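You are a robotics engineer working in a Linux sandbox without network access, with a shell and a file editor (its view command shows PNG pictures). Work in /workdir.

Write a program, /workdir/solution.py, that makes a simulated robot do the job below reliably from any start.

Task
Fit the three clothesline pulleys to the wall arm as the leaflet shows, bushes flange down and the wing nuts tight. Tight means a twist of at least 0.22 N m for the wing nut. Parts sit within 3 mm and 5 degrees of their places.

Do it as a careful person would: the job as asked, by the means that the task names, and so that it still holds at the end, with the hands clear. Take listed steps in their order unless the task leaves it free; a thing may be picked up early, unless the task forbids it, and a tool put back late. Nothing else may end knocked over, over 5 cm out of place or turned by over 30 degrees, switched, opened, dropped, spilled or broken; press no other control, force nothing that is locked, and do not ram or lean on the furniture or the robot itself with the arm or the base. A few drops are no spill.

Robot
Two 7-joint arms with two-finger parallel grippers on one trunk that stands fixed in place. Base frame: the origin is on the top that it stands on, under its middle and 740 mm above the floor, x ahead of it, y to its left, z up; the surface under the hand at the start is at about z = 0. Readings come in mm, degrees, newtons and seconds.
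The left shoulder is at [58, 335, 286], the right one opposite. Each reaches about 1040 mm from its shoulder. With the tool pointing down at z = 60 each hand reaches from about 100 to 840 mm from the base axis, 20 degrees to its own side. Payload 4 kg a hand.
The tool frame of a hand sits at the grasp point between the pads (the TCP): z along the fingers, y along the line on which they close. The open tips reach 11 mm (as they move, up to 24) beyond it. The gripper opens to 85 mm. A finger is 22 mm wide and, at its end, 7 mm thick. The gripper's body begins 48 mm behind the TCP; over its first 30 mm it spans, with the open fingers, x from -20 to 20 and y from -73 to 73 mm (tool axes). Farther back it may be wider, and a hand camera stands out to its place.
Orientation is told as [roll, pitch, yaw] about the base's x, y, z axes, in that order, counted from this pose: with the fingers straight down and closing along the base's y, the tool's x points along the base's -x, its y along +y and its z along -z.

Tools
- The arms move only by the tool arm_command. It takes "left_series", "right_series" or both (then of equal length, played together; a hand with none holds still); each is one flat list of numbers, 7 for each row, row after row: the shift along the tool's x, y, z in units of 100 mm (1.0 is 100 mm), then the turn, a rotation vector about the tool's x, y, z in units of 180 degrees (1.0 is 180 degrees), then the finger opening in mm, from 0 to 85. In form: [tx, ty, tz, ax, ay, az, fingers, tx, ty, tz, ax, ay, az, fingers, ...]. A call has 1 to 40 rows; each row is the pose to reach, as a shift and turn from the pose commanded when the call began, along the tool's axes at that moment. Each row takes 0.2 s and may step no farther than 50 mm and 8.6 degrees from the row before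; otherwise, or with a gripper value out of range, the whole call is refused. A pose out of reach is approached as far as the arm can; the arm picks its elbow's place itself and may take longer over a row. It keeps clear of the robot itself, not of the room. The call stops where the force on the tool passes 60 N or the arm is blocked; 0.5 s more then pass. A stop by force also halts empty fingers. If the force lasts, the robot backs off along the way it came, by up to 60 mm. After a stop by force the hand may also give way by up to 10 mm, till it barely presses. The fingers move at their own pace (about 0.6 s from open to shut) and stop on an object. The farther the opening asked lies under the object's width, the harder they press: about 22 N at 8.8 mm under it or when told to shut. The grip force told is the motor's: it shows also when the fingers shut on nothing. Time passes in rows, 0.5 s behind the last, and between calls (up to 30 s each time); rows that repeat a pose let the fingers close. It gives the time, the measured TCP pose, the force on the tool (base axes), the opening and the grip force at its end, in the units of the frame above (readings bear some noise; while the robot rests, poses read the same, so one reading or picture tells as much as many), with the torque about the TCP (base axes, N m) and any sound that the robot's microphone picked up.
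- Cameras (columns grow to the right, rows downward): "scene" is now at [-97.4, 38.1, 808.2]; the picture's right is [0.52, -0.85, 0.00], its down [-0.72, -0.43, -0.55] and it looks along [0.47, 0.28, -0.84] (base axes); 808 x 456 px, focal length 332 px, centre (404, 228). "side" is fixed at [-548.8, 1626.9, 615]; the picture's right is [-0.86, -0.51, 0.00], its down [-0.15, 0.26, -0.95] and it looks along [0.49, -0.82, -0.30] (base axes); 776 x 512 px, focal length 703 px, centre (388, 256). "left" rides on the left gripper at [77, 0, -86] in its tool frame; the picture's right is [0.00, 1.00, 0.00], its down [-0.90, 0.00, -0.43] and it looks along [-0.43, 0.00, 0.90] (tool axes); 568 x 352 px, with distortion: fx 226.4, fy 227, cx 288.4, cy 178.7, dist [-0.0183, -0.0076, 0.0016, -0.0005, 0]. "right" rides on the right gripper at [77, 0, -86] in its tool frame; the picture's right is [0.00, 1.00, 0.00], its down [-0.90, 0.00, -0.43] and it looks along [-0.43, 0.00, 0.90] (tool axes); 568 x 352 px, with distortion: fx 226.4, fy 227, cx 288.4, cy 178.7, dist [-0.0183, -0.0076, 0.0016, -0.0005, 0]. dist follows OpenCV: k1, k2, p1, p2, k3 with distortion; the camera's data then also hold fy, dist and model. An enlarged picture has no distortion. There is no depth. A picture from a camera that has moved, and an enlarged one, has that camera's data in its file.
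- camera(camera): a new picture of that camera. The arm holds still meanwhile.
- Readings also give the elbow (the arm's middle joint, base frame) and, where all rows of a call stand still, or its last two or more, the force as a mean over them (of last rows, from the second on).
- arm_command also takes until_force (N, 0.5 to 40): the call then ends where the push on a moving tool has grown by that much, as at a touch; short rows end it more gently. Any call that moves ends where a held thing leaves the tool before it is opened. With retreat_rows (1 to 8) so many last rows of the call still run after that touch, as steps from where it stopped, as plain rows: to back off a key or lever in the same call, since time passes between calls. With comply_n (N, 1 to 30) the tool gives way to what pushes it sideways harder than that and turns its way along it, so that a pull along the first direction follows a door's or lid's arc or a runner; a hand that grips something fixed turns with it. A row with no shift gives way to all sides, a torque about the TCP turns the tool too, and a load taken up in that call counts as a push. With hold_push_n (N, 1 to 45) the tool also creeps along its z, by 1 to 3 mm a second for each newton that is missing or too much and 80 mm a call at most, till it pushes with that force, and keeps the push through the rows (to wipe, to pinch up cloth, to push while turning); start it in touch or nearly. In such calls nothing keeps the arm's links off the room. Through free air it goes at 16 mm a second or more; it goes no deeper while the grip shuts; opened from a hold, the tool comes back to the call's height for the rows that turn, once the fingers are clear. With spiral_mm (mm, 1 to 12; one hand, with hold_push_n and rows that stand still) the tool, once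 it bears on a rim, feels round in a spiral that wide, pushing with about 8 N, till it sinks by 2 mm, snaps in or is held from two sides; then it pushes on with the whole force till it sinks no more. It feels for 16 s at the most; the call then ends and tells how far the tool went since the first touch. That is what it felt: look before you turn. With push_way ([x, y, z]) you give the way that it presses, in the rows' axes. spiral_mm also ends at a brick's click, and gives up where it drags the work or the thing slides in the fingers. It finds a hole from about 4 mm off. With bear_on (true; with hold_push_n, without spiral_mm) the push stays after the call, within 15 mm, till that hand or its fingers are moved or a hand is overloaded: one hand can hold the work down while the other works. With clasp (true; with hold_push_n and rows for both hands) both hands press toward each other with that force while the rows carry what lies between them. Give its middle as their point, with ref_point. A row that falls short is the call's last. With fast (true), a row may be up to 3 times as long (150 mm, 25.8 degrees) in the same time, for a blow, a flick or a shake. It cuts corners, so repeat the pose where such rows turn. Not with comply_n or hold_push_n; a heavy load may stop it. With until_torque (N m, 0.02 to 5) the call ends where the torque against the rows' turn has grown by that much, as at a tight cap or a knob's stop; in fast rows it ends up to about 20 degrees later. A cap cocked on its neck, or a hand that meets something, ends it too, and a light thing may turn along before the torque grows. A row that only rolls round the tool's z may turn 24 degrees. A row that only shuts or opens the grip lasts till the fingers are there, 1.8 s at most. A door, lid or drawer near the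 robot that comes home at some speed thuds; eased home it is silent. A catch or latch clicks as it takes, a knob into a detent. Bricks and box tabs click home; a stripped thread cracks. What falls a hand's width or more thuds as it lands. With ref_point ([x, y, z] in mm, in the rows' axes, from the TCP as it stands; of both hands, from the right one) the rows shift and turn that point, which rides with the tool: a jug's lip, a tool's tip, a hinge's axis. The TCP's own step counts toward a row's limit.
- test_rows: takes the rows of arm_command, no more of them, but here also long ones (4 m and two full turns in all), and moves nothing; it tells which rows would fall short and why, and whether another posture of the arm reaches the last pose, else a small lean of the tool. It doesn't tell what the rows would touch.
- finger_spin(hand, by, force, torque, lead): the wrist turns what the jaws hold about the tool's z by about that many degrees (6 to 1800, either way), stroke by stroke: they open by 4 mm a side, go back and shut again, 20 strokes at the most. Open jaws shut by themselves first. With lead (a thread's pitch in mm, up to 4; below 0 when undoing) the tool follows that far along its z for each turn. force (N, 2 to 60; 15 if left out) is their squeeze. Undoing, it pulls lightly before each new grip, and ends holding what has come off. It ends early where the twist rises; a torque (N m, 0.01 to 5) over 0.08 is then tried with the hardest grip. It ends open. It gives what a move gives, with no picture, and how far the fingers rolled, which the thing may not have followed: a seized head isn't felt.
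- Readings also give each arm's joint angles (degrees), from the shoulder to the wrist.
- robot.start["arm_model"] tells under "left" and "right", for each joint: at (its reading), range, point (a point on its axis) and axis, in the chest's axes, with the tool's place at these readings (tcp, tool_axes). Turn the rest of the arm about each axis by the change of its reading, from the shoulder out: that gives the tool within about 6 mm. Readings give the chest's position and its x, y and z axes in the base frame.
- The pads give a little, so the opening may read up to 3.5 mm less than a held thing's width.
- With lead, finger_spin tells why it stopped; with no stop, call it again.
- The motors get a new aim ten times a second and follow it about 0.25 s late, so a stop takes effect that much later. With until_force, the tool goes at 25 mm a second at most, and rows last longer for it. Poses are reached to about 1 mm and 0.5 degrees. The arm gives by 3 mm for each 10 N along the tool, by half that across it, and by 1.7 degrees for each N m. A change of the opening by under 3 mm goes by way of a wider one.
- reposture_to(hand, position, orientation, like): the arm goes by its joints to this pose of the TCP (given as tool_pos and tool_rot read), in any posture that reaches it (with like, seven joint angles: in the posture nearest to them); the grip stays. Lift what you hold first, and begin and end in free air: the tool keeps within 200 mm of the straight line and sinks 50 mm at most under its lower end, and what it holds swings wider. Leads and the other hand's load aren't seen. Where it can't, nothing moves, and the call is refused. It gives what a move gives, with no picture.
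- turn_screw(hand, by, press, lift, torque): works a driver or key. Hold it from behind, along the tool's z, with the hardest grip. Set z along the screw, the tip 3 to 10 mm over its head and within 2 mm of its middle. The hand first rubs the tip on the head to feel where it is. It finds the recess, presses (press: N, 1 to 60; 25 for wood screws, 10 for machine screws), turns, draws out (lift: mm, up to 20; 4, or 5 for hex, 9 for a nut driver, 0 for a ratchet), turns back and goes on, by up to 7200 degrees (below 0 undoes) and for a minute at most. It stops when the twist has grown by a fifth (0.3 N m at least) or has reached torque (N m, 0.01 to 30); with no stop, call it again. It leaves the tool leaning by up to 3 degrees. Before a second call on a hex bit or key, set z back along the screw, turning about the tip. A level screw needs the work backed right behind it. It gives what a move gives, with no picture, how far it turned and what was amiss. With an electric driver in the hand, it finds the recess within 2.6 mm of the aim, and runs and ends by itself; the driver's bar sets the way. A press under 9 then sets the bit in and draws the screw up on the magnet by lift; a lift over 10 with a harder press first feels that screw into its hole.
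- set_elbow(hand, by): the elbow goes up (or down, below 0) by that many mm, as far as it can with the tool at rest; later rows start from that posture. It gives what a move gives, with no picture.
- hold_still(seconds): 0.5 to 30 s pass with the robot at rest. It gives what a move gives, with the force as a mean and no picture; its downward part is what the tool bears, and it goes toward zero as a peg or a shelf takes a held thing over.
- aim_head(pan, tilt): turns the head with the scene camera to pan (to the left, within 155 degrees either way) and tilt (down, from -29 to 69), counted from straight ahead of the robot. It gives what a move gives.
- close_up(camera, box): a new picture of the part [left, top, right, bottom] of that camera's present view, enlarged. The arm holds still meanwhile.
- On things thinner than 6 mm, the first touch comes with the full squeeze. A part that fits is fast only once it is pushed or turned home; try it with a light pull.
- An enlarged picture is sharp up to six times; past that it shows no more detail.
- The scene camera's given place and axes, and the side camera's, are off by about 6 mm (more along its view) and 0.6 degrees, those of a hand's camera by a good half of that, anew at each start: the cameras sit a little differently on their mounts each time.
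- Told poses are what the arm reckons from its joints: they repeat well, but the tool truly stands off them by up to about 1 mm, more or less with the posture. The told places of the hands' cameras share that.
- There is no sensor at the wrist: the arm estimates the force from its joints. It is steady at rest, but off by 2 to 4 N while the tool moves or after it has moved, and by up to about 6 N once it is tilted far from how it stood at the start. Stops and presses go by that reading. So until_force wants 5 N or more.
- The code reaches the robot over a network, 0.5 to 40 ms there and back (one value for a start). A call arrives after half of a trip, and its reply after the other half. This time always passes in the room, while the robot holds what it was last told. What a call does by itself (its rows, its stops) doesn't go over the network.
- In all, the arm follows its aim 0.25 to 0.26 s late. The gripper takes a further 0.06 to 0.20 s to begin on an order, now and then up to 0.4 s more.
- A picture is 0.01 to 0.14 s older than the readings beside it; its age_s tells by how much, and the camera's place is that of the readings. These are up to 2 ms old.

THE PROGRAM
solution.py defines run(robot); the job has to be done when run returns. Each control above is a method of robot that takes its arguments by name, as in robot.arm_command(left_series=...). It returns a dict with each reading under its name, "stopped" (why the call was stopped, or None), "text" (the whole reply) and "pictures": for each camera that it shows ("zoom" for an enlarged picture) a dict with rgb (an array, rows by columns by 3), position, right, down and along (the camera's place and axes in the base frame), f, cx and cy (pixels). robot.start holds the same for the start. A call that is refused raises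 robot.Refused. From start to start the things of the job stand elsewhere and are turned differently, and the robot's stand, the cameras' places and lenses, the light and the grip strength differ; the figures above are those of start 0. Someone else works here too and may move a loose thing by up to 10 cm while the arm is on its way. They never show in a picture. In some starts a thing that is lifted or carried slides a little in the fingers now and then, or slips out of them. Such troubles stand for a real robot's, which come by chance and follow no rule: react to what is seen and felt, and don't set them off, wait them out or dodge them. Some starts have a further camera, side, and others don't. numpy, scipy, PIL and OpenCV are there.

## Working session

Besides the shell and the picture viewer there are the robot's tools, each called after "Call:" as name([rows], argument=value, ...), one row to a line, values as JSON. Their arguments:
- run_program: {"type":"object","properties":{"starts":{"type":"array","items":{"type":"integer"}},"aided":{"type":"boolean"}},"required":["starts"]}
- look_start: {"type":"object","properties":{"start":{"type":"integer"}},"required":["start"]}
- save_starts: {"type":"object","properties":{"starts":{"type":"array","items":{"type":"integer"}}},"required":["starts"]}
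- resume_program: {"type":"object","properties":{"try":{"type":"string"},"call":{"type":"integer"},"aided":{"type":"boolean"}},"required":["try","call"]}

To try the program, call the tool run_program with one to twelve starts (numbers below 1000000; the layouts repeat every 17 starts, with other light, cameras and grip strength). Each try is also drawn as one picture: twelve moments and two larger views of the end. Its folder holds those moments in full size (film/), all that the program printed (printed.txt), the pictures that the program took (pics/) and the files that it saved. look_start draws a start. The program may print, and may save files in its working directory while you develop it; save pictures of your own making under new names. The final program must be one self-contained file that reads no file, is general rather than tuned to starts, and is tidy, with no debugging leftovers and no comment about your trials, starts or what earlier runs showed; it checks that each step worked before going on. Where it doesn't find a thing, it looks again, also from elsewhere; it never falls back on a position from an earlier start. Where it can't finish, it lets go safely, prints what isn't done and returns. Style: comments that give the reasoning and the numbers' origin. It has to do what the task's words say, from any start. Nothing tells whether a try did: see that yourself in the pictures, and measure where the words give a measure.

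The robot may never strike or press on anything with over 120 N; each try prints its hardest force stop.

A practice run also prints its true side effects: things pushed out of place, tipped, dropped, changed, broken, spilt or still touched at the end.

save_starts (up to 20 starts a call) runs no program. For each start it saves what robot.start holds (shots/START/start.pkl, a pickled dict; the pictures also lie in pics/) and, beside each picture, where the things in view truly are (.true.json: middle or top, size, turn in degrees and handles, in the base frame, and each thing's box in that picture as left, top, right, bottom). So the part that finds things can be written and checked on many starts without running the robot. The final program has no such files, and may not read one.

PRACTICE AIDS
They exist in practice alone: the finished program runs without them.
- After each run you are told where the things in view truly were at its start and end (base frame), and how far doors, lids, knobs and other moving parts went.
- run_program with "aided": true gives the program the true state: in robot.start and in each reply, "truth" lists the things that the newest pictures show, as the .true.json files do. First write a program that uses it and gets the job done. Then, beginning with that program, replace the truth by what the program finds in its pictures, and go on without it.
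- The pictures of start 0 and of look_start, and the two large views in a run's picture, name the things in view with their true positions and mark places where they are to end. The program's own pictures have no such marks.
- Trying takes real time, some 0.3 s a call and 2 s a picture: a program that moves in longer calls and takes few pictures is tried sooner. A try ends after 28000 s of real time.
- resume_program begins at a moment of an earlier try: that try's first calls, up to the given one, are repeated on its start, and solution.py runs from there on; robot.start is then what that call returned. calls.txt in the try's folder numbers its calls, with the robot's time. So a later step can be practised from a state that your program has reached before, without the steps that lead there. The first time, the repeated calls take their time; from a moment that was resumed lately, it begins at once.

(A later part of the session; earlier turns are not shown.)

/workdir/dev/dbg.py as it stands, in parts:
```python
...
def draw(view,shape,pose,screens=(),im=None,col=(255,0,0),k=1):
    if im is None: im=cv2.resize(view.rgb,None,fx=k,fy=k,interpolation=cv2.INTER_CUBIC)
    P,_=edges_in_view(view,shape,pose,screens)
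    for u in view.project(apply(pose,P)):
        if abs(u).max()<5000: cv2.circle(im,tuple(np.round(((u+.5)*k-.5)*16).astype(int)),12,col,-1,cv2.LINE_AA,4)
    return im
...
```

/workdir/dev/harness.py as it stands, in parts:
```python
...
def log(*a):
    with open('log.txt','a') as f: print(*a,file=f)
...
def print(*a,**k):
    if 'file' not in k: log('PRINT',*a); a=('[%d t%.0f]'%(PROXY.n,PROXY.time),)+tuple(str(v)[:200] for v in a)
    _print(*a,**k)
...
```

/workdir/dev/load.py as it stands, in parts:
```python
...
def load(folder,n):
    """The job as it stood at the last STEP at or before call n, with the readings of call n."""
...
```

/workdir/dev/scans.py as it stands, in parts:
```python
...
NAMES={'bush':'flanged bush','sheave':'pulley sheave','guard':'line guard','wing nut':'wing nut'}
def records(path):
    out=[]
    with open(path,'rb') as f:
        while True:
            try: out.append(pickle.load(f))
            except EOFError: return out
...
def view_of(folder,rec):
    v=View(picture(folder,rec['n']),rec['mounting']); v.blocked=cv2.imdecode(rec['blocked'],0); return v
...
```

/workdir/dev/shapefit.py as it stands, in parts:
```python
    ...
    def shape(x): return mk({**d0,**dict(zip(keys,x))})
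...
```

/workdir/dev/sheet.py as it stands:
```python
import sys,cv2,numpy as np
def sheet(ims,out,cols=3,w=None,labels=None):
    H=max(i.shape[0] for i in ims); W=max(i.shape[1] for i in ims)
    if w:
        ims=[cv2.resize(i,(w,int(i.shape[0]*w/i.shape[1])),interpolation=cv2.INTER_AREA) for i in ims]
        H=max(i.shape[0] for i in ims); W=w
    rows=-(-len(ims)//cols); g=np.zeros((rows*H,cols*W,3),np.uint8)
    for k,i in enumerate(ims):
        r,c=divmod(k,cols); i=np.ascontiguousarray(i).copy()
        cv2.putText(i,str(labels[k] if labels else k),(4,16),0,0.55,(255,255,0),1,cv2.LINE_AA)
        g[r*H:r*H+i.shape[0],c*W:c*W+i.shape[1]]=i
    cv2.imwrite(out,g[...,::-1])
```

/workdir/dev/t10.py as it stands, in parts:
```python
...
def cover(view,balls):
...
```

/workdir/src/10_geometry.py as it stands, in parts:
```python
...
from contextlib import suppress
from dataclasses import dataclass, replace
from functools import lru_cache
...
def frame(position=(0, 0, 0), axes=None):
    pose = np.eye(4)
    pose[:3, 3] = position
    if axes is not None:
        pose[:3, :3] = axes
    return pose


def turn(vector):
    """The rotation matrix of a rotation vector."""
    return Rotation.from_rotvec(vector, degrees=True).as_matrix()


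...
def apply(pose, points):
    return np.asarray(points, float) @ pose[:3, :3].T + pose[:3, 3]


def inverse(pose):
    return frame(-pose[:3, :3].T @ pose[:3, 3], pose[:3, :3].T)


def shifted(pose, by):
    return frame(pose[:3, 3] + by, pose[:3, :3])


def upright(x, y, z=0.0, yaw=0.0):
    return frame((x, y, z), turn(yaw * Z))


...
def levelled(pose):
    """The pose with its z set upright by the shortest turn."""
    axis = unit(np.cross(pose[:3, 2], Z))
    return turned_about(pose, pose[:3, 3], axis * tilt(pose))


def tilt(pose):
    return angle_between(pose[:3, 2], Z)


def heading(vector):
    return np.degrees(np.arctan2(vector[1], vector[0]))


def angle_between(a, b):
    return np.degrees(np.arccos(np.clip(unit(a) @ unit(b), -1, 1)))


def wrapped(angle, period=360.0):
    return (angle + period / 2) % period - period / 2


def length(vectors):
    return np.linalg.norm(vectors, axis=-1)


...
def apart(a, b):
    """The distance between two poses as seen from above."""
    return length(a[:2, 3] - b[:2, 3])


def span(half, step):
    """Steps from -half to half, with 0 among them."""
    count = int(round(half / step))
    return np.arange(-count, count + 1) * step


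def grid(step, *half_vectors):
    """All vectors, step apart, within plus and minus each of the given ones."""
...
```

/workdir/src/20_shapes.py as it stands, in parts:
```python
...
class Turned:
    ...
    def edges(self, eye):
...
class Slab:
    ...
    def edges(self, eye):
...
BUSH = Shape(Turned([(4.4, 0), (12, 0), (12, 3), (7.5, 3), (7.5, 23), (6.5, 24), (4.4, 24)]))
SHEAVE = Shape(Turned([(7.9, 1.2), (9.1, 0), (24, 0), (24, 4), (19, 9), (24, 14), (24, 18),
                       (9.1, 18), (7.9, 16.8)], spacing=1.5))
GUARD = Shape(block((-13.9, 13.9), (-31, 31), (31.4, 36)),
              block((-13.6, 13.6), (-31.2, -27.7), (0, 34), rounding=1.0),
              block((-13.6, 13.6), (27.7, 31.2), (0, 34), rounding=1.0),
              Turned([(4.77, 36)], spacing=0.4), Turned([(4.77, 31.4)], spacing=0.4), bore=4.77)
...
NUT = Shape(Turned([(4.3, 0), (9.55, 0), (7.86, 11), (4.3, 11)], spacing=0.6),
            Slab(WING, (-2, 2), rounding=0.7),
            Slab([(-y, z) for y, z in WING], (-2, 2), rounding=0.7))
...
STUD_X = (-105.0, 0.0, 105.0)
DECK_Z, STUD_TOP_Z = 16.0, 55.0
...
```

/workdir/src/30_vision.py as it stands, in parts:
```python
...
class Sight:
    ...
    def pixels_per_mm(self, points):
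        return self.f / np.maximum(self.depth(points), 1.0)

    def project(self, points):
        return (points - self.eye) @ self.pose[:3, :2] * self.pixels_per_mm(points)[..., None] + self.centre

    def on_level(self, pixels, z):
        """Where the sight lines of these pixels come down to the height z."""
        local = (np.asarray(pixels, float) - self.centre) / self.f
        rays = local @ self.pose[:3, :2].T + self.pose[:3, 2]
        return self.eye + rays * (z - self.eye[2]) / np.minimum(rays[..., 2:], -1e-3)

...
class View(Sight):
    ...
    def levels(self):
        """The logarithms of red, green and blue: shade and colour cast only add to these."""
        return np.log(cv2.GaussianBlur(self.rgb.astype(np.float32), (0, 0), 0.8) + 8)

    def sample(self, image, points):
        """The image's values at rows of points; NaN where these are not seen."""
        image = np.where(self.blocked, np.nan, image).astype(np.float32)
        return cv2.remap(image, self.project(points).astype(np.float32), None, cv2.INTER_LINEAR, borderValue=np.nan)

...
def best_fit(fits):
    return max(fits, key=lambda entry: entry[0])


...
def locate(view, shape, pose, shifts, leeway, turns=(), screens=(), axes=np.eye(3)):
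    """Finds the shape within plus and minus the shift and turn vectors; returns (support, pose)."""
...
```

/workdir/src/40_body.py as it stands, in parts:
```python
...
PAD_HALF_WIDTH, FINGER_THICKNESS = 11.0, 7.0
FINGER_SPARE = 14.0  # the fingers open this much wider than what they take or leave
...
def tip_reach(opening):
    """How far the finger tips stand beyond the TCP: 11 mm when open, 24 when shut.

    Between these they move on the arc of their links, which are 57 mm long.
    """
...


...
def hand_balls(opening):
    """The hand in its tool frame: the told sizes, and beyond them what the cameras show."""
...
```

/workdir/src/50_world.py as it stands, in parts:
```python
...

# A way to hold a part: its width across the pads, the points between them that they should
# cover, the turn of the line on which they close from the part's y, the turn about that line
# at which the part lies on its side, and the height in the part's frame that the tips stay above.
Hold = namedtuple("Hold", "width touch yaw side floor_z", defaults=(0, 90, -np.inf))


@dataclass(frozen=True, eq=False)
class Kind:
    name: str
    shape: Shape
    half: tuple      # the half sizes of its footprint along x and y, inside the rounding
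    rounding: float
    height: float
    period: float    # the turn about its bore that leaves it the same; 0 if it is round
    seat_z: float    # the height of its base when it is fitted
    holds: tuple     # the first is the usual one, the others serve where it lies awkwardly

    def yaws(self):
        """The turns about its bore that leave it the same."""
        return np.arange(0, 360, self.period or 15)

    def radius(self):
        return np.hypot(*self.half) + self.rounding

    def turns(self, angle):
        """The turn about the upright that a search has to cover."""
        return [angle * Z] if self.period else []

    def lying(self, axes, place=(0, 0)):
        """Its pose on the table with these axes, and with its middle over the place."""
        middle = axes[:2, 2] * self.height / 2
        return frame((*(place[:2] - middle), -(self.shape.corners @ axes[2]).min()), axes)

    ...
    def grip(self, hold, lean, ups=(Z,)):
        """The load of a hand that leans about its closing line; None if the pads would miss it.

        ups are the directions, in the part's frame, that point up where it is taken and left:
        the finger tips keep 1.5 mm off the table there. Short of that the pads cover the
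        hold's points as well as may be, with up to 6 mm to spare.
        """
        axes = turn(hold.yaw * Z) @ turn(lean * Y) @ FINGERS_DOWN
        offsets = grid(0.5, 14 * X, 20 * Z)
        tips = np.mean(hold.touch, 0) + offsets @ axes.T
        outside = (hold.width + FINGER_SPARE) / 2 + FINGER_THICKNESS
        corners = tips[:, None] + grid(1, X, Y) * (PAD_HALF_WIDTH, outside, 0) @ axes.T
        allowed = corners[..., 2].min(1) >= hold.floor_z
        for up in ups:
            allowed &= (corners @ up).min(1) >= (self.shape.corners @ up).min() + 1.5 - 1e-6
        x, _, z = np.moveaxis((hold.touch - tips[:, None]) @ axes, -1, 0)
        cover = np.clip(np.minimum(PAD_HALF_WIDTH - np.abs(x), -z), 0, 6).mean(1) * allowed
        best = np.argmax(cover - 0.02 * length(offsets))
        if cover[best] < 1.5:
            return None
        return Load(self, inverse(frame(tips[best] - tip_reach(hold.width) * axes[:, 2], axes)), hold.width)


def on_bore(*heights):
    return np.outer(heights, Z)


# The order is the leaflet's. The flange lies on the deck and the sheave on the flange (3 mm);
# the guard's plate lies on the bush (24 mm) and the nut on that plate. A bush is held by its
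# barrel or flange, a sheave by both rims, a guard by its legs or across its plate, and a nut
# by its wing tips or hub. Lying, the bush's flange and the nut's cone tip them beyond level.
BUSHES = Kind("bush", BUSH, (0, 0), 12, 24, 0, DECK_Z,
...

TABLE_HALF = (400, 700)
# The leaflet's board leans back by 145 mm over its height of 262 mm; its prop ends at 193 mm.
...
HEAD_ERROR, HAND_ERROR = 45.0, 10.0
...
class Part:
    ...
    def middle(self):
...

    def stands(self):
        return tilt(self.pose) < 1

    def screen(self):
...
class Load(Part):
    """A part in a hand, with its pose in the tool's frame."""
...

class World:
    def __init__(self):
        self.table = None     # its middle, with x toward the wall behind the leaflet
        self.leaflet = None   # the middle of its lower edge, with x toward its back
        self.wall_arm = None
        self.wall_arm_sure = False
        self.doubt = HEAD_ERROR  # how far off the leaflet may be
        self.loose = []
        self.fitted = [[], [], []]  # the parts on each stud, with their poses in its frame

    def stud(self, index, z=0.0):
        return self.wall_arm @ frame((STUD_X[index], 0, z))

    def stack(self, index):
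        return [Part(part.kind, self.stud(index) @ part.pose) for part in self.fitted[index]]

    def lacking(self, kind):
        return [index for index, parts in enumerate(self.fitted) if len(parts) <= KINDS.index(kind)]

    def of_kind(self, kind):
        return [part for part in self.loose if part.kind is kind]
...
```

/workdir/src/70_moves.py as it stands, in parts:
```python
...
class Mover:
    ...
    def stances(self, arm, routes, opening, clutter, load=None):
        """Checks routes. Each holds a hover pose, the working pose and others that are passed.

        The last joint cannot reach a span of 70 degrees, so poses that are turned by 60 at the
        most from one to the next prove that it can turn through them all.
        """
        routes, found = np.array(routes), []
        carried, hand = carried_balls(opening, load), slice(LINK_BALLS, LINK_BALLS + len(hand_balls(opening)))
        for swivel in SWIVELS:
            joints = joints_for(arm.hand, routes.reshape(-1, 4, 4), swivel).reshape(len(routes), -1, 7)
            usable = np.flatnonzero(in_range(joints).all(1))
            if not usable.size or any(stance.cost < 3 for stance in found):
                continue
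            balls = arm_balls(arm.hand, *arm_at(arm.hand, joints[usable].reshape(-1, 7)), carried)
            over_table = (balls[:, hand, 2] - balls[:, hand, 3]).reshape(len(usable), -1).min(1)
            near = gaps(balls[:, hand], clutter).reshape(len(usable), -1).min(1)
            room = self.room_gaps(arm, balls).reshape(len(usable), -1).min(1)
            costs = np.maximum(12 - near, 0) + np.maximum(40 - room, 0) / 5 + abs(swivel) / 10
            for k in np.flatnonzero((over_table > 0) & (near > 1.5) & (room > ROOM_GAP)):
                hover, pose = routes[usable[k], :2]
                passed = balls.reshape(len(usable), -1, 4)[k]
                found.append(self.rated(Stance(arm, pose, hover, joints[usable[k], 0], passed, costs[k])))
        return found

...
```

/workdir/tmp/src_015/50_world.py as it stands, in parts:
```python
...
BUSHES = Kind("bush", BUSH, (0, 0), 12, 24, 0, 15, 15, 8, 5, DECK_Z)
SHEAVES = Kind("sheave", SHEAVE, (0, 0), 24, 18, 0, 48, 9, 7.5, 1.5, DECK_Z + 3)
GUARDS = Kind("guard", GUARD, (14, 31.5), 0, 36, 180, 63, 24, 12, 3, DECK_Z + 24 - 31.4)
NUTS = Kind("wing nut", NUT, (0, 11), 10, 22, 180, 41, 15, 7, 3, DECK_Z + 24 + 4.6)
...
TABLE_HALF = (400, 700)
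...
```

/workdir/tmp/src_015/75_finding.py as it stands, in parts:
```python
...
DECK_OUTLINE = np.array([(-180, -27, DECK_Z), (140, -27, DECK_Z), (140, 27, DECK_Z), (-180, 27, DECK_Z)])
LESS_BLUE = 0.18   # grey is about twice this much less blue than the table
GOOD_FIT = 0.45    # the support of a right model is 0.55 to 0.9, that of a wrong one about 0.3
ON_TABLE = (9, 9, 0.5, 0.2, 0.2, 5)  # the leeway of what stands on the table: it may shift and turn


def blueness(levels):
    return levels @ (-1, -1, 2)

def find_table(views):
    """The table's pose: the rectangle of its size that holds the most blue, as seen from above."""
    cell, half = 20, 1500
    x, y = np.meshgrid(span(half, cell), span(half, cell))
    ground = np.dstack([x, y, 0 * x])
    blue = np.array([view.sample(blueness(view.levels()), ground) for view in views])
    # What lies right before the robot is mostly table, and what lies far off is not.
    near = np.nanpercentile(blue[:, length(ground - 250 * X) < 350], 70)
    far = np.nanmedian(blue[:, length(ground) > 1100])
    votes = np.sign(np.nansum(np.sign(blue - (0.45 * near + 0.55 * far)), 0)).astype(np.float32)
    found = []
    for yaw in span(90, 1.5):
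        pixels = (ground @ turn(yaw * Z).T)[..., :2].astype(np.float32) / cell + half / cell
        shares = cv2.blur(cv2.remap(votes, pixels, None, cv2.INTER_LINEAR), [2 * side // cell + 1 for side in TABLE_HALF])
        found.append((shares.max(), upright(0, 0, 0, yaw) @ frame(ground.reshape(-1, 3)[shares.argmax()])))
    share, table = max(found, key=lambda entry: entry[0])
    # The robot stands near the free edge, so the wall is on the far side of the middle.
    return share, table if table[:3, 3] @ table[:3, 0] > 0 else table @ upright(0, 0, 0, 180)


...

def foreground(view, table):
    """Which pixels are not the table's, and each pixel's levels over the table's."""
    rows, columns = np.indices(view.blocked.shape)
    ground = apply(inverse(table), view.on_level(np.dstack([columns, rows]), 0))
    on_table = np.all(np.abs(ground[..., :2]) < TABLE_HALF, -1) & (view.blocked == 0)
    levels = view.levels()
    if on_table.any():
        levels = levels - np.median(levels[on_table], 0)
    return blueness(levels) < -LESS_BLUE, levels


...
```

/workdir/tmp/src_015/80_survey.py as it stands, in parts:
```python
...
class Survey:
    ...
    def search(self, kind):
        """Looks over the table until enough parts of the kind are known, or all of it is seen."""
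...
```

```bash
cd /workdir; python3 - <<'EOF'
s=open('src/75_finding.py').read()
head=s[:s.index('def foreground')]
head=head.replace('''LESS_BLUE = 0.18   # grey is about twice this much less blue than the table
GOOD_FIT = 0.45    # the support of a right model is 0.55 to 0.9, that of a wrong one about 0.3
ON_TABLE = (9, 9, 0.5, 0.2, 0.2, 5)  # the leeway of what stands on the table: it may shift and turn
''','''GOOD_FIT = 0.45    # the support of a right model is 0.55 to 0.9, that of a wrong one about 0.3
GOOD_CLUE = 0.2    # the clues to a part are 0.35 and more, those of the bare table about 0.1
CELL = 4           # mm; the table is searched for clues at this spacing
# Leeways: what stands may shift and turn about the upright; what has tumbled may lie anyhow.
STANDING, TUMBLED = (9, 9, 0.5, 0.2, 0.2, 5), (9, 9, 9, 10, 10, 10)
''').replace('share, table = max(found, key=lambda entry: entry[0])','share, table = best_fit(found)')
head='\n\n'+head.lstrip('\n')
open('src/75_finding.py','w').write(head+'''def contrasts(view, table):
    """Each pixel's levels over those of the bare table round it."""
    rows, columns = np.indices(view.blocked.shape)
    ground = apply(inverse(table), view.on_level(np.dstack([columns, rows]), 0))
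    bare = np.all(np.abs(ground[..., :2]) < TABLE_HALF, -1) & (view.blocked == 0)
    filled = np.where(bare[..., None], view.rgb, np.median(view.rgb[bare], 0) if bare.any() else 0)
    # The median spans 126 pixels, twice the size of the largest part from the nearest view.
    small = cv2.resize(np.uint8(filled), None, fx=1 / 6, fy=1 / 6, interpolation=cv2.INTER_AREA)
    return view.levels() - np.log(cv2.resize(cv2.medianBlur(small, 21), tuple(view.size)) + 8.0)


def crookedness(view, contrast):
    """How strongly edges run more than one way near each pixel, as a shadow's or the deck's do not."""
    free = cv2.erode(1 - view.blocked, np.ones((11, 11)))
    gx, gy = (cv2.Sobel(np.float32(contrast.mean(2)), cv2.CV_32F, *order, scale=1 / 8) * free
              for order in ((1, 0), (0, 1)))
    blur = 5 * view.f / view.eye[2]  # 5 mm
    xx, yy, xy = (cv2.GaussianBlur(product, (0, 0), blur) for product in (gx * gx, gy * gy, gx * gy))
    return np.sqrt(np.maximum((xx + yy) / 2 - np.hypot((xx - yy) / 2, xy), 0))


def likeliest(view, contrast, kind, places):
    """The strongest clue to a part of the kind on a grid of places, and the place of it.

    Bushes are orange, guards green and sheaves cream. Nuts mirror what is round them, so they
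    show only by their many edges. The limits lie halfway between the parts' values and the table's.
    """
    warmth = contrast @ (1, 0, -1)
    if kind is NUTS:
        clues, blur = 10 * crookedness(view, contrast), CELL
    else:
        clues = {BUSHES: warmth > 0.55, GUARDS: contrast @ (-1, 1, 0) > 0.13,
                 SHEAVES: (warmth > 0.1) & (contrast[..., 0] > 0.3)}[kind]
        blur = kind.radius() / 2
    places = places + Z * 0.7 * kind.height
    clues = np.nan_to_num(view.sample(clues, places)) * (view.pixels_per_mm(places) > 0.35)
    clues = cv2.GaussianBlur(clues, (0, 0), blur / CELL)
    return clues.max(), places.reshape(-1, 3)[clues.argmax()]


def come_to_rest(view, kind, pose):
    """The part as it must lie if it is seen at this pose, with its axes named in one fixed way."""
    if kind is SHEAVES and tilt(pose) > 90:  # it is the same both ways up
        pose = pose @ frame(kind.height * Z, turn(180 * X))
    if tilt(pose) < 8:
        pose = levelled(pose)
    elif tilt(pose) > 172:
        pose = levelled(pose @ frame(axes=turn(180 * X))) @ frame(axes=turn(180 * X))
    if not kind.period:  # the y of a round part lies level
        pose = pose @ upright(0, 0, 0, heading(pose[2, :3]))
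    # Its size tells its distance only roughly; unless it lies on something, the table tells it.
    lowest, ray = apply(pose, kind.shape.corners)[:, 2].min(), pose[:3, 3] - view.eye
    return Part(kind, shifted(pose, -ray * lowest / ray[2]) if lowest < 6 else pose)


def find_standing(view, kind, place, screens):
    return locate(view, kind.shape, upright(*place[:2]), (20 * X, 20 * Y), STANDING, kind.turns(90), screens)


def find_tumbled(view, kind, place):
    """Tries the part in all ways that it may lie or lean; returns (support, pose)."""
    # Guard and nut come to rest on a flat side, or the nut with one wing down by 20 degrees.
    rolls = (0, 20, 90, 160) if kind.period else [0]
    tilts = range(15, 91 if kind is SHEAVES else 181, 15)
    poses = [kind.lying(turn(bearing * Z) @ turn(angle * Y) @ turn(roll * Z), place)
             for bearing, angle, roll in itertools.product(range(0, 360, 15), tilts, rolls)]
    step = kind.radius() / 10
    rough = search(view, kind.shape, poses, grid(step, 20 * X, 20 * Y), step)[:8]
    return best_fit(locate(view, kind.shape, pose, (3 * X, 3 * Y), TUMBLED, 8 * np.eye(3)) for _, pose in rough)


def identify(view, kind, place, screens, thorough):
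    """The part of the kind that stands near the place or, if thorough, lies there anyhow; else None."""
    support, pose = find_standing(view, kind, place, screens)
    if thorough:
        # Among so many more poses, some wrong one fits a little better by chance.
        tumbled = find_tumbled(view, kind, place)
        support, pose = best_fit([(support, pose), (tumbled[0] - 0.05, tumbled[1])])
    return come_to_rest(view, kind, pose) if support > GOOD_FIT else None
''')
EOF
cat > dev/t16.py <<'EOF'
from scans import *
# the two tumbled parts of run 015
for f,n0,kind in(('runs/015_start9',268,GUARDS),('runs/015_start13',139,SHEAVES)):
    recs=[r for r in records(f+'/locate.pkl') if r['n']>n0 and r['name']==NAMES[kind.name]][:60]
    truth={}
    for line in open(f+'/calls.jsonl'):
        c=json.loads(line); truth[c['n']]=c['r'].get('truth')
    ims=[];lab=[]
    for r in recs:
        T=[t for t in (truth[r['n']] or []) if t['name']==NAMES[kind.name] and t['tilt']>5 and length(np.array(t['centre'][:2])-r['pose'][:2,3])<30]
        if not T or len(ims)>=4: continue
        v=view_of(f,r); t=time.time(); s0,p0=find_standing(v,kind,r['pose'][:3,3],()); s,p=find_tumbled(v,kind,r['pose'][:3,3]); P=come_to_rest(v,kind,p)
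        print(f,r['n'],'stand %.2f tumbled %.2f'%(s0,s),P.middle().round(1),'tilt %.1f'%tilt(P.pose),'low %.1f'%apply(p,kind.shape.corners)[:,2].min(),T[0]['centre'],T[0]['tilt'],'%.1fs'%(time.time()-t))
        ims.append(draw(v,kind.shape,P.pose))
    if ims: sheet(ims,'tmp/%s.png'%kind.name,2)
EOF
python3 - <<'EOF'
import re
s=open('/workdir/dev/dbg.py').read()
print(s[:300])
EOF
mkdir -p tmp/hold; mv src/80_survey.py src/90_job.py tmp/hold/; cd /workdir; PYTHONPATH=dev python3 dev/t16.py
```

```text
import sys,pickle,glob,os,json,time
sys.path.insert(0,'/workdir/dev')
from sheet import sheet
for f in sorted(glob.glob('/workdir/src/*.py')): exec(compile(open(f).read(),f,'exec'))
np.set_printoptions(suppress=True,precision=3,linewidth=170)
def draw(view,shape,pose,screens=(),im=None,col=(255,0,0)Traceback (most recent call last):
  File "/workdir/dev/t16.py", line 1, in <module>
    from scans import *
  File "/workdir/dev/scans.py", line 1, in <module>
    from dbg import *
  File "/workdir/dev/dbg.py", line 3, in <module>
    from sheet import sheet
  File "/workdir/dev/sheet.py", line 1, in <module>
    import sys,cv2,numpy as np
ModuleNotFoundError: No module named 'cv2'
```

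```bash
cd /workdir; python3 dev/t16.py
```

```text
Still running in the background as job /tmp/bash_jobs.1000/79e3d0087157 (pid 4512).
```

```bash
cat /tmp/bash_jobs.1000/79e3d0087157/stdout /tmp/bash_jobs.1000/79e3d0087157/stderr; top -bn1 | head -12
```

```text
top - 15:33:08 up  5:48,  0 users,  load average: 1.13, 0.91, 0.53
Tasks: 83 total, 2 running, 81 sleep, 0 d-sleep, 0 stopped, 0 zombie
%Cpu(s): 51.2 us,  2.3 sy,  0.0 ni, 44.2 id,  2.3 wa,  0.0 hi,  0.0 si,  0.0 st 
MiB Mem :   3984.7 total,   3602.7 free,    393.3 used,    213.6 buff/cache     
MiB Swap:      0.0 total,      0.0 free,      0.0 used.   3591.4 avail Mem 

  PID USER      PR  NI    VIRT    RES    SHR S  %CPU  %MEM     TIME+ COMMAND
 4514 agent     20   0  591716 122736  56100 R  99.3   3.0   9:44.70 python3.13
  439 root      20   0   20856  15160   5548 S   5.0   0.4   1:12.29 python3.13
    1 root      10 -10   65868  13804   9900 S   0.0   0.3   0:44.84 process_a+
    2 root      20   0       0      0      0 S   0.0   0.0   0:00.00 kthreadd
    3 root      20   0       0      0      0 S   0.0   0.0   0:00.00 pool_work+
```

```bash
kill -- -$(cat /tmp/bash_jobs.1000/79e3d0087157/pid); cd /workdir; python3 - <<'EOF'
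s=open('src/75_finding.py').read()
s=s.replace('''def find_tumbled(view, kind, place):''','''def refind_tumbled(view, kind, pose):
    shifts = np.array([X, Y]) * kind.radius() / 2
    return locate(view, kind.shape, pose, shifts, TUMBLED, 6 * np.eye(3))


def find_tumbled(view, kind, place):''').replace('''locate(view, kind.shape, pose, (3 * X, 3 * Y), TUMBLED, 8 * np.eye(3)) for _, pose in rough''','''refind_tumbled(view, kind, pose) for _, pose in rough''')
open('src/75_finding.py','w').write(s)
EOF
timeout 300 python3 -u dev/t16.py
```

```text
runs/015_start9 272 stand 0.49 tumbled 0.65 [80.8 59.6 32.6] tilt 59.7 low -15.8 [75.0, 62.0, 14.0] 90 19.6s
runs/015_start13 143 stand 0.30 tumbled 0.77 [324.2 215.1  18.7] tilt 26.3 low 0.7 [324.0, 214.0, 18.0] 154 4.3s
runs/015_start13 156 stand 0.24 tumbled 0.83 [322.6 210.2  18.6] tilt 26.0 low -2.1 [324.0, 214.0, 18.0] 154 4.3s
runs/015_start13 172 stand 0.21 tumbled 0.66 [324.3 210.3  18.5] tilt 25.7 low 3.4 [324.0, 214.0, 18.0] 154 4.4s
runs/015_start13 177 stand 0.30 tumbled 0.87 [324.4 206.6  18.6] tilt 25.9 low -2.9 [324.0, 214.0, 18.0] 154 4.1s
```

View /workdir/tmp/guard.png

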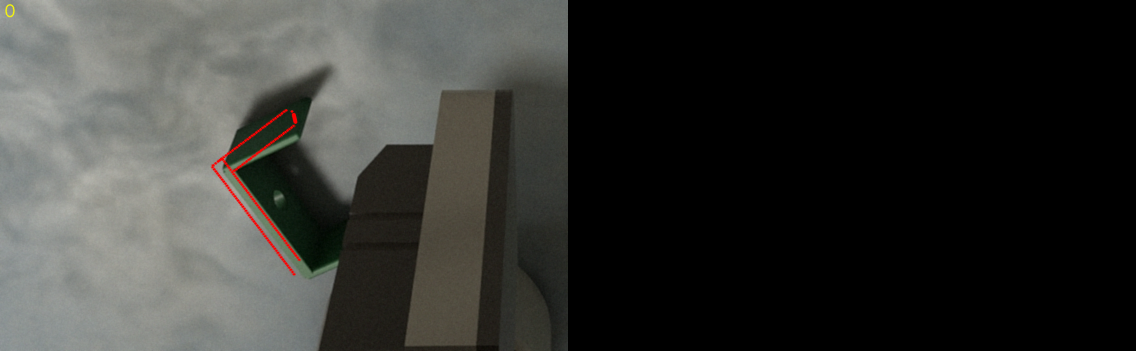

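```bash
cd /workdir; cat > dev/t17.py <<'EOF'
from dbg import *
from scipy.spatial import ConvexHull, Delaunay
for k,cz in((NUTS,9),(BUSHES,9.5),(GUARDS,24)):
    H=ConvexHull(k.shape.corners); out={}
    for eq,s in zip(H.equations,H.simplices):
        n=eq[:3]; c=np.array([0,0,cz]); h=-(eq[3]+n@c); foot=c+h*n; A=H.points[s]
        w=np.linalg.lstsq(np.vstack([A.T,np.ones(3)]),np.r_[foot,1],rcond=None)[0]
        if w.min()>-0.02:
            up=-n; out[(round(angle_between(up,Z)),round(abs(wrapped(heading(up),180))) if k.period else 0)]=round(h,1)
    print(k.name,out)
EOF
python3 dev/t17.py; grep -h "wing nut" shots/0/pics/000_scene.true.json | head -3; python3 -c "
import json
for t in json.load(open('shots/0/pics/000_scene.true.json'))['things']:
    if t['name']=='wing nut': print(t); break"
```

```text
wing nut {(120, 0): np.float64(7.8), (108, 8): np.float64(8.0), (50, 68): np.float64(13.0), (99, 13): np.float64(8.1), (47, 82): np.float64(13.1), (49, 90): np.float64(13.1), (50, 67): np.float64(13.0), (47, 83): np.float64(13.1), (99, 8): np.float64(8.0), (180, 0): np.float64(12.3), (0, 0): np.float64(9.0)}
bush {(103, 0): np.float64(10.2), (0, 0): np.float64(9.5), (180, 0): np.float64(14.5)}
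guard {(89, 0): np.float64(13.8), (0, 0): np.float64(24.0), (180, 0): np.float64(12.0), (90, 90): np.float64(31.2)}
{"time_s": 0.0, "things": [{"name": "wall arm", "centre": [347.0, 150.0, 40.0], "size": [325.0, 90.0, 80.0], "yaw": -85.0, "tilt": 0, "foot_top_z": [0.0, 80.0], "box": [392, 207, 514, 289]}, {"name": "flanged bush", "centre": [230.0, 282.0, 12.0], "size": [24.0, 24.0, 24.0], "yaw": 63.0, "tilt": 0, "foot_top_z": [0.0, 24.0], "box": [385, 261, 394, 271]}, {"name": "pulley sheave", "centre": [348.0, 453.0, 9.0], "size": [48.0, 46.0, 18.0], "yaw": -9.0, "tilt": 0, "foot_top_z": [0.0, 18.0], "box": [354, 201, 370, 217]}, {"name": "line guard", "centre": [187.0, -103.0, 18.0], "size": [28.0, 63.0, 36.0], "yaw": 0.0, "tilt": 0, "foot_top_z": [0.0, 36.0], "box": [505, 343, 540, 371]}, {"name": "flanged bush", "centre": [142.0, 301.0, 12.0], "size": [24.0, 24.0, 24.0], "yaw": 128.0, "tilt": 0, "foot_top_z": [0.0, 24.0], "box": [360, 283, 370, 294]}, {"name": "pulley sheave", "centre": [193.0, 619.0, 9.0], "size": [48.0, 46.0, 18.0], "yaw": 165.0, "tilt": 0, "foot_top_z": [0.0, 18.0]}, {"name": "line guard", "centre": [596.0, -91.0, 18.0], "size": [28.0, 63.0, 36.0], "yaw": -62.0, "tilt": 0, "foot_top_z": [0.0, 36.0], "box": [559, 213, 578, 239]}, {"name": "flanged bush", "centre": [507.0, 620.0, 12.0], "size": [24.0, 24.0, 24.0], "yaw": 145.0, "tilt": 0, "foot_top_z": [0.0, 24.0], "box": [345, 151, 352, 160]}, {"name": "pulley sheave", "centre": [386.0, 561.0, 9.0], "size": [48.0, 46.0, 18.0], "yaw": -45.0, "tilt": 0, "foot_top_z": [0.0, 18.0], "box": [333, 178, 349, 194]}, {"name": "line guard", "centre": [273.0, -241.0, 18.0], "size": [28.0, 63.0, 36.0], "yaw": 129.0, "tilt": 0, "foot_top_z": [0.0, 36.0], "box": [579, 339, 610, 372]}, {"name": "wing nut", "centre":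 [195.0, -216.0, 11.0], "size": [41.0, 19.0, 22.0], "yaw": 161.0, "tilt": 0, "foot_top_z": [0.0, 22.0], "box": [565, 374, 579, 389]}, {"name": "wing nut", "centre": [457.0, -3.0, 11.0], "size": [41.0, 19.0, 22.0], "yaw": 179.0, "tilt": 0, "foot_top_z": [0.0, 22.0], "box": [516, 243, 525, 255]}, {"name": "wing nut", "centre": [418.0, -70.0, 11.0], "size": [41.0, 19.0, 22.0], "yaw": -129.0, "tilt": 0, "foot_top_z": [0.0, 22.0], "box": [535, 264, 546, 278]}, {"name": "leaflet", "centre": [616.0, 226.0, 133.0], "size": [420.0, 193.0, 265.0], "yaw": -91.0, "tilt": 0, "foot_top_z": [0.0, 265.0], "box": [397, 77, 574, 232]}]}
{'name': 'wing nut', 'centre': [195.0, -216.0, 11.0], 'size': [41.0, 19.0, 22.0], 'yaw': 161.0, 'tilt': 0, 'foot_top_z': [0.0, 22.0], 'box': [565, 374, 579, 389]}
```

```bash
cd /workdir; python3 - <<'EOF'
def sub(path, *pairs):
    s=open(path).read()
    for a,b in pairs:
        assert s.count(a)==1,(path,a,s.count(a))
        s=s.replace(a,b)
    open(path,'w').write(s)
sub('src/10_geometry.py',('from dataclasses import dataclass, replace','from dataclasses import dataclass, field, replace'))
sub('src/50_world.py',
('''# A way to hold a part: its width across the pads, the points between them that they should
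# cover, the turn of the line on which they close from the part's y, the turn about that line
# at which the part lies on its side, and the height in the part's frame that the tips stay above.
Hold = namedtuple("Hold", "width touch yaw side floor_z", defaults=(0, 90, -np.inf))
''','''# A way to hold a part: its width across the pads, the points between them that they should
# cover, the turn of the line on which they close from the part's y, and the height in the
# part's frame that the fingers stay above.
Hold = namedtuple("Hold", "width touch yaw floor_z", defaults=(0, -np.inf))
'''),
('''    seat_z: float    # the height of its base when it is fitted
    holds: tuple     # the first is the usual one, the others serve where it lies awkwardly
''','''    seat_z: float    # the height of its base when it has been put on its stud
    holds: tuple     # the first is the usual one, the others serve where it lies awkwardly
    rests: tuple     # its axes as it can lie on a table: upright, on its side, and in other ways
'''),
('''    def lying(self, axes, place=(0, 0)):''','''    def lying(self, axes, place):'''),
('''        ups are the directions, in the part's frame, that point up where it is taken and left:
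        the finger tips keep 1.5 mm off the table there. Short of that the pads cover the
        hold's points as well as may be, with up to 6 mm to spare.
''','''        ups are the directions, in the part's frame, that point up where it is taken and left:
        the finger tips keep 1.5 mm off the table there, and the rest of the hand must clear it too.
        Short of that the pads cover the hold's points as well as may be, with up to 6 mm to spare.
'''),
('''        corners = tips[:, None] + grid(1, X, Y) * (PAD_HALF_WIDTH, outside, 0) @ axes.T
        allowed = corners[..., 2].min(1) >= hold.floor_z
        for up in ups:
            allowed &= (corners @ up).min(1) >= (self.shape.corners @ up).min() + 1.5 - 1e-6
''','''        fingers = np.array(list(itertools.product((-PAD_HALF_WIDTH, PAD_HALF_WIDTH), (-outside, outside), (0, -35))))
        corners = tips[:, None] + fingers @ axes.T
        allowed = corners[..., 2].min(1) >= hold.floor_z
        tables = [(up, (self.shape.corners @ up).min()) for up in ups]
        for up, level in tables:
            allowed &= (corners @ up).min(1) >= level + 1.5 - 1e-6
'''),
('''        if cover[best] < 1.5:
            return None
        return Load(self, inverse(frame(tips[best] - tip_reach(hold.width) * axes[:, 2], axes)), hold.width)
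''','''        tool = frame(tips[best] - tip_reach(hold.width) * axes[:, 2], axes)
        hand = hand_balls(hold.width + FINGER_SPARE)
        if cover[best] < 1.5 or any((apply(tool, hand[:, :3]) @ up - hand[:, 3]).min() < level + 1 for up, level in tables):
            return None
        return Load(self, inverse(tool), hold.width)
'''),
('''def on_bore(*heights):
    return np.outer(heights, Z)
''','''def on_bore(*heights):
    return np.outer(heights, Z)


def tipped(angle, roll=0):
    """The axes of a part that is rolled about its bore and then tipped over."""
    return turn(angle * Y) @ turn(roll * Z)
'''))
s=open('src/50_world.py').read()
a=s.index("# The order is the leaflet's."); b=s.index("TABLE_HALF = ")
s=s[:a]+'''# The flange lies on the deck and the sheave on the flange (3 mm); the guard's plate lies on the
# bush (24 mm). A nut first rests on the stud's chamfer. A bush is held by its barrel or flange,
# a sheave by both rims, a guard by its legs or across its plate, and a nut by its wing tips or
# hub. The rests are the faces of each shape's hull on which it would not topple.
BUSHES = Kind("bush", BUSH, (0, 0), 12, 24, 0, DECK_Z,
              (Hold(15, on_bore(13, 18, 23), floor_z=5), Hold(24, on_bore(1.5))),
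              (tipped(0), tipped(103), tipped(180)))
SHEAVES = Kind("sheave", SHEAVE, (0, 0), 24, 18, 0, DECK_Z + 3, (Hold(48, on_bore(3, 16)),), (tipped(0), tipped(90)))
GUARDS = Kind("guard", GUARD, (14, 31.5), 0, 36, 180, DECK_Z + 24 - 31.4,
              (Hold(63, grid(8, 8 * X, 8 * Z) * (0.6, 1, 1) + 26 * Z), Hold(28, grid(5, 5 * Y) + 33 * Z, yaw=90)),
              (tipped(0), tipped(90), tipped(180), tipped(90, 90)))
NUTS = Kind("wing nut", NUT, (0, 11), 10, 22, 180, STUD_TOP_Z - 2.5,
            (Hold(41, on_bore(14, 18)), Hold(18, on_bore(4, 9), yaw=90)),
            (tipped(0), tipped(120), tipped(100, 10), tipped(100, -10), tipped(49, 90)))
KINDS = (BUSHES, SHEAVES, GUARDS, NUTS)  # in the leaflet's order
NUT_TIGHT_Z = GUARDS.seat_z + GUARDS.height
PITCH = 1.25  # of the M8 studs

'''+s[b:]
open('src/50_world.py','w').write(s)
sub('src/50_world.py',
('''        return tilt(self.pose) < 1
''','''        """Whether it stands upright on the table."""
        return tilt(self.pose) < 1 and self.pose[2, 3] < 1
'''),
('''class World:
    def __init__(self):
        self.table = None     # its middle, with x toward the wall behind the leaflet
        self.leaflet = None   # the middle of its lower edge, with x toward its back
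        self.wall_arm = None
        self.wall_arm_sure = False
        self.doubt = HEAD_ERROR  # how far off the leaflet may be
        self.loose = []
        self.fitted = [[], [], []]  # the parts on each stud, with their poses in its frame

    def stud(self, index, z=0.0):
        return self.wall_arm @ frame((STUD_X[index], 0, z))
''','''@dataclass
class World:
    table: np.ndarray = None    # its middle, with x toward the wall behind the leaflet
    leaflet: np.ndarray = None  # the middle of its lower edge, with x toward its back
    doubt: float = HEAD_ERROR   # how far off the leaflet may be
    wall_arm: np.ndarray = None
    wall_arm_sure: bool = False
    loose: list = field(default_factory=list)
    fitted: tuple = field(default_factory=lambda: ([], [], []))  # each stud's parts, in its frame
    unchecked: set = field(default_factory=set)                  # studs that may hold one part more
    tight: set = field(default_factory=set)

    def stud(self, index, z=0.0):
        return self.wall_arm @ frame((STUD_X[index], 0, z))

    def stud_through(self, part):
        """The stud that the part is on, or None."""
        return next((index for index in range(3) if apart(self.stud(index), part.pose) < 10), None)
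'''),
('''    def lacking(self, kind):''','''    def stacks(self):
        return [part for index in range(3) for part in self.stack(index)]

    def next_kind(self, index):
        return KINDS[len(self.fitted[index])]

    def lacking(self, kind):'''))
sub('src/70_moves.py',
('''        routes, found = np.array(routes), []
''','''        if not routes:
            return []
        routes, found = np.array(routes), []
'''))
s=open('src/75_finding.py').read()
s=s[:s.index('def find_standing')]+'''def find_resting(view, kind, axes, place):
    """Looks for the part near the place, with these axes or any turn of them about the upright."""
    turns = kind.turns(90) if axes[2, 2] ** 2 > 0.99 else [180 * Z]
    return locate(view, kind.shape, kind.lying(axes, place), (20 * X, 20 * Y), RESTING, turns)


def find_leaning(view, kind, place):
    """Looks for the part near the place, tipped in any way and at any height."""
    rolls = (0, 45, 90, 135) if kind.period else [0]
    poses = [kind.lying(turn(bearing * Z) @ tipped(angle, roll), place) for bearing, angle, roll
             in itertools.product(range(0, 360, 15), range(0, 91 if kind is SHEAVES else 181, 15), rolls)]
    step = kind.radius() / 10
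    rough = search(view, kind.shape, poses, grid(step, 20 * X, 20 * Y), step)[:8]
    return best_fit(locate(view, kind.shape, pose, (5 * step * X, 5 * step * Y), LEANING, 6 * np.eye(3))
                    for _, pose in rough)


def identify(view, kind, point, thorough):
    """The part of the kind that stands near the point or, if thorough, lies there anyhow; else None."""
    place = view.on_level(view.project(point), kind.height / 2)
    support, pose = best_fit(find_resting(view, kind, axes, place) for axes in kind.rests[:None if thorough else 1])
    if thorough and support < 0.8:
        # Among so many more poses, some wrong one fits a little better by chance.
        leaning = find_leaning(view, kind, place)
        support, pose = best_fit([(support, pose), (leaning[0] - 0.08, leaning[1])])
    return come_to_rest(view, kind, pose) if support > GOOD_FIT else None
'''
s=s.replace('''# Leeways: what stands may shift and turn about the upright; what has tumbled may lie anyhow.
STANDING, TUMBLED =''','''# Leeways: what rests on the table may shift and turn about the upright; what leans may lie anyhow.
RESTING, LEANING =''')
s=s.replace('''def likeliest(view, contrast, kind, places):
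    """The strongest clue to a part of the kind on a grid of places, and the place of it.
''','''def likeliest(view, contrast, kind, area, half):
    """The strongest clue to a part of the kind within the half sizes round a pose, and its place.
''').replace('''    places = places + Z * 0.7 * kind.height
''','''    x, y = np.meshgrid(span(half[0], CELL), span(half[1], CELL))
    places = apply(area, np.dstack([x, y, np.full(x.shape, 0.7 * kind.height)]))
''')
open('src/75_finding.py','w').write(s)
EOF
cat > dev/t16.py <<'EOF'
from scans import *
for f,n0,kind in(('runs/015_start9',268,GUARDS),('runs/015_start13',139,SHEAVES)):
    recs=[r for r in records(f+'/locate.pkl') if r['n']>n0 and r['name']==NAMES[kind.name]][:60]
    truth={}
    for line in open(f+'/calls.jsonl'):
        c=json.loads(line); truth[c['n']]=c['r'].get('truth')
    ims=[];lab=[]
    for r in recs:
        T=[t for t in (truth[r['n']] or []) if t['name']==NAMES[kind.name] and t['tilt']>5 and length(np.array(t['centre'][:2])-r['pose'][:2,3])<30]
        if not T or len(ims)>=2: continue
        v=view_of(f,r); v.blocked[:]=0; t=time.time(); pl=r['pose'][:3,3]
        rs=[find_resting(v,kind,a,pl)[0] for a in kind.rests]; t1=time.time()-t; s,p=find_leaning(v,kind,pl); P=identify(v,kind,pl+9*Z,True)
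        print(f,r['n'],np.round(rs,2),'%.1fs leaning %.2f'%(t1,s),P.middle().round(1),'tilt %.1f'%tilt(P.pose),T[0]['centre'],T[0]['tilt'],'%.1fs'%(time.time()-t))
        ims.append(draw(v,kind.shape,P.pose))
    if ims: sheet(ims,'tmp/%s.png'%kind.name,2)
for k in KINDS:
    for lean in (0,10,25,-25,33,-40):
        L=k.grip(k.holds[0],lean); print(k.name,lean,L and inverse(L.pose)[:3,3].round(1),end='; ')
    print()
EOF
timeout 500 python3 -u dev/t16.py; grep -n "def grip" -A12 tmp/src_015/50_world.py; grep -n "= Kind(" tmp/src_015/50_world.py
```

```text
runs/015_start9 272 [0.27 0.47 0.25 0.39] 2.1s leaning 0.58 [82.4 29.8 13.9] tilt 90.0 [75.0, 62.0, 14.0] 90 36.4s
runs/015_start13 143 [0.3  0.25] 0.4s leaning 0.77 [324.2 215.1  18.7] tilt 26.3 [324.0, 214.0, 18.0] 154 8.1s
runs/015_start13 156 [0.24 0.29] 0.4s leaning 0.83 [322.6 210.2  18.6] tilt 26.0 [324.0, 214.0, 18.0] 154 8.0s
bush 0 [ 0.  0. 31.]; bush 10 [ 2.3  0.  30.8]; bush 25 [ 3.   0.  31.5]; bush -25 [-3.   0.  31.5]; bush 33 [ 6.2  0.  31.2]; bush -40 [-7.4  0.  30.7]; 
sheave 0 [ 0.   0.  22.5]; sheave 10 [-2.5  0.  24.2]; sheave 25 [-0.9  0.  25.4]; sheave -25 [ 0.9  0.  25.4]; sheave 33 [ 2.5  0.  25.2]; sheave -40 [-5.1  0.  24.9]; 
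guard 0 [ 0.  0. 30.]; guard 10 [ 0.5  0.  28.9]; guard 25 [ 1.1  0.  28.3]; guard -25 [-1.1  0.  28.3]; guard 33 [ 1.4  0.  28.1]; guard -40 [-1.6  0.  27.9]; 
wing nut 0 [ 0.  0. 30.]; wing nut 10 [ 2.4  0.  29.8]; wing nut 25 [ 5.9  0.  28.7]; wing nut -25 [-5.9  0.  28.7]; wing nut 33 [ 7.6  0.  27.8]; wing nut -40 [-9.   0.  26.8]; 
24:    def grip(self, lean):
25-        """The tool's pose in the part's frame, leaning about the line on which the fingers close."""
26-        axes = turn(lean * Y) @ FINGERS_DOWN
27-        corner = PAD_HALF_WIDTH * abs(axes[0, 2])
28-        depth = min(self.depth, (self.grip_z - self.floor_z - corner) / -axes[2, 2])
29-        return frame(self.grip_z * Z - axes[:, 2] * (tip_reach(self.width) - depth), axes)
30-
31-    def radius(self):
32-        return np.hypot(*self.half) + self.rounding
33-
34-    def balls(self):
35-        radius = min(self.half) + self.rounding
36-        end = Y * (max(self.half) + self.rounding - radius)
44:BUSHES = Kind("bush", BUSH, (0, 0), 12, 24, 0, 15, 15, 8, 5, DECK_Z)
45:SHEAVES = Kind("sheave", SHEAVE, (0, 0), 24, 18, 0, 48, 9, 7.5, 1.5, DECK_Z + 3)
46:GUARDS = Kind("guard", GUARD, (14, 31.5), 0, 36, 180, 63, 24, 12, 3, DECK_Z + 24 - 31.4)
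47:NUTS = Kind("wing nut", NUT, (0, 11), 10, 22, 180, 41, 15, 7, 3, DECK_Z + 24 + 4.6)
```

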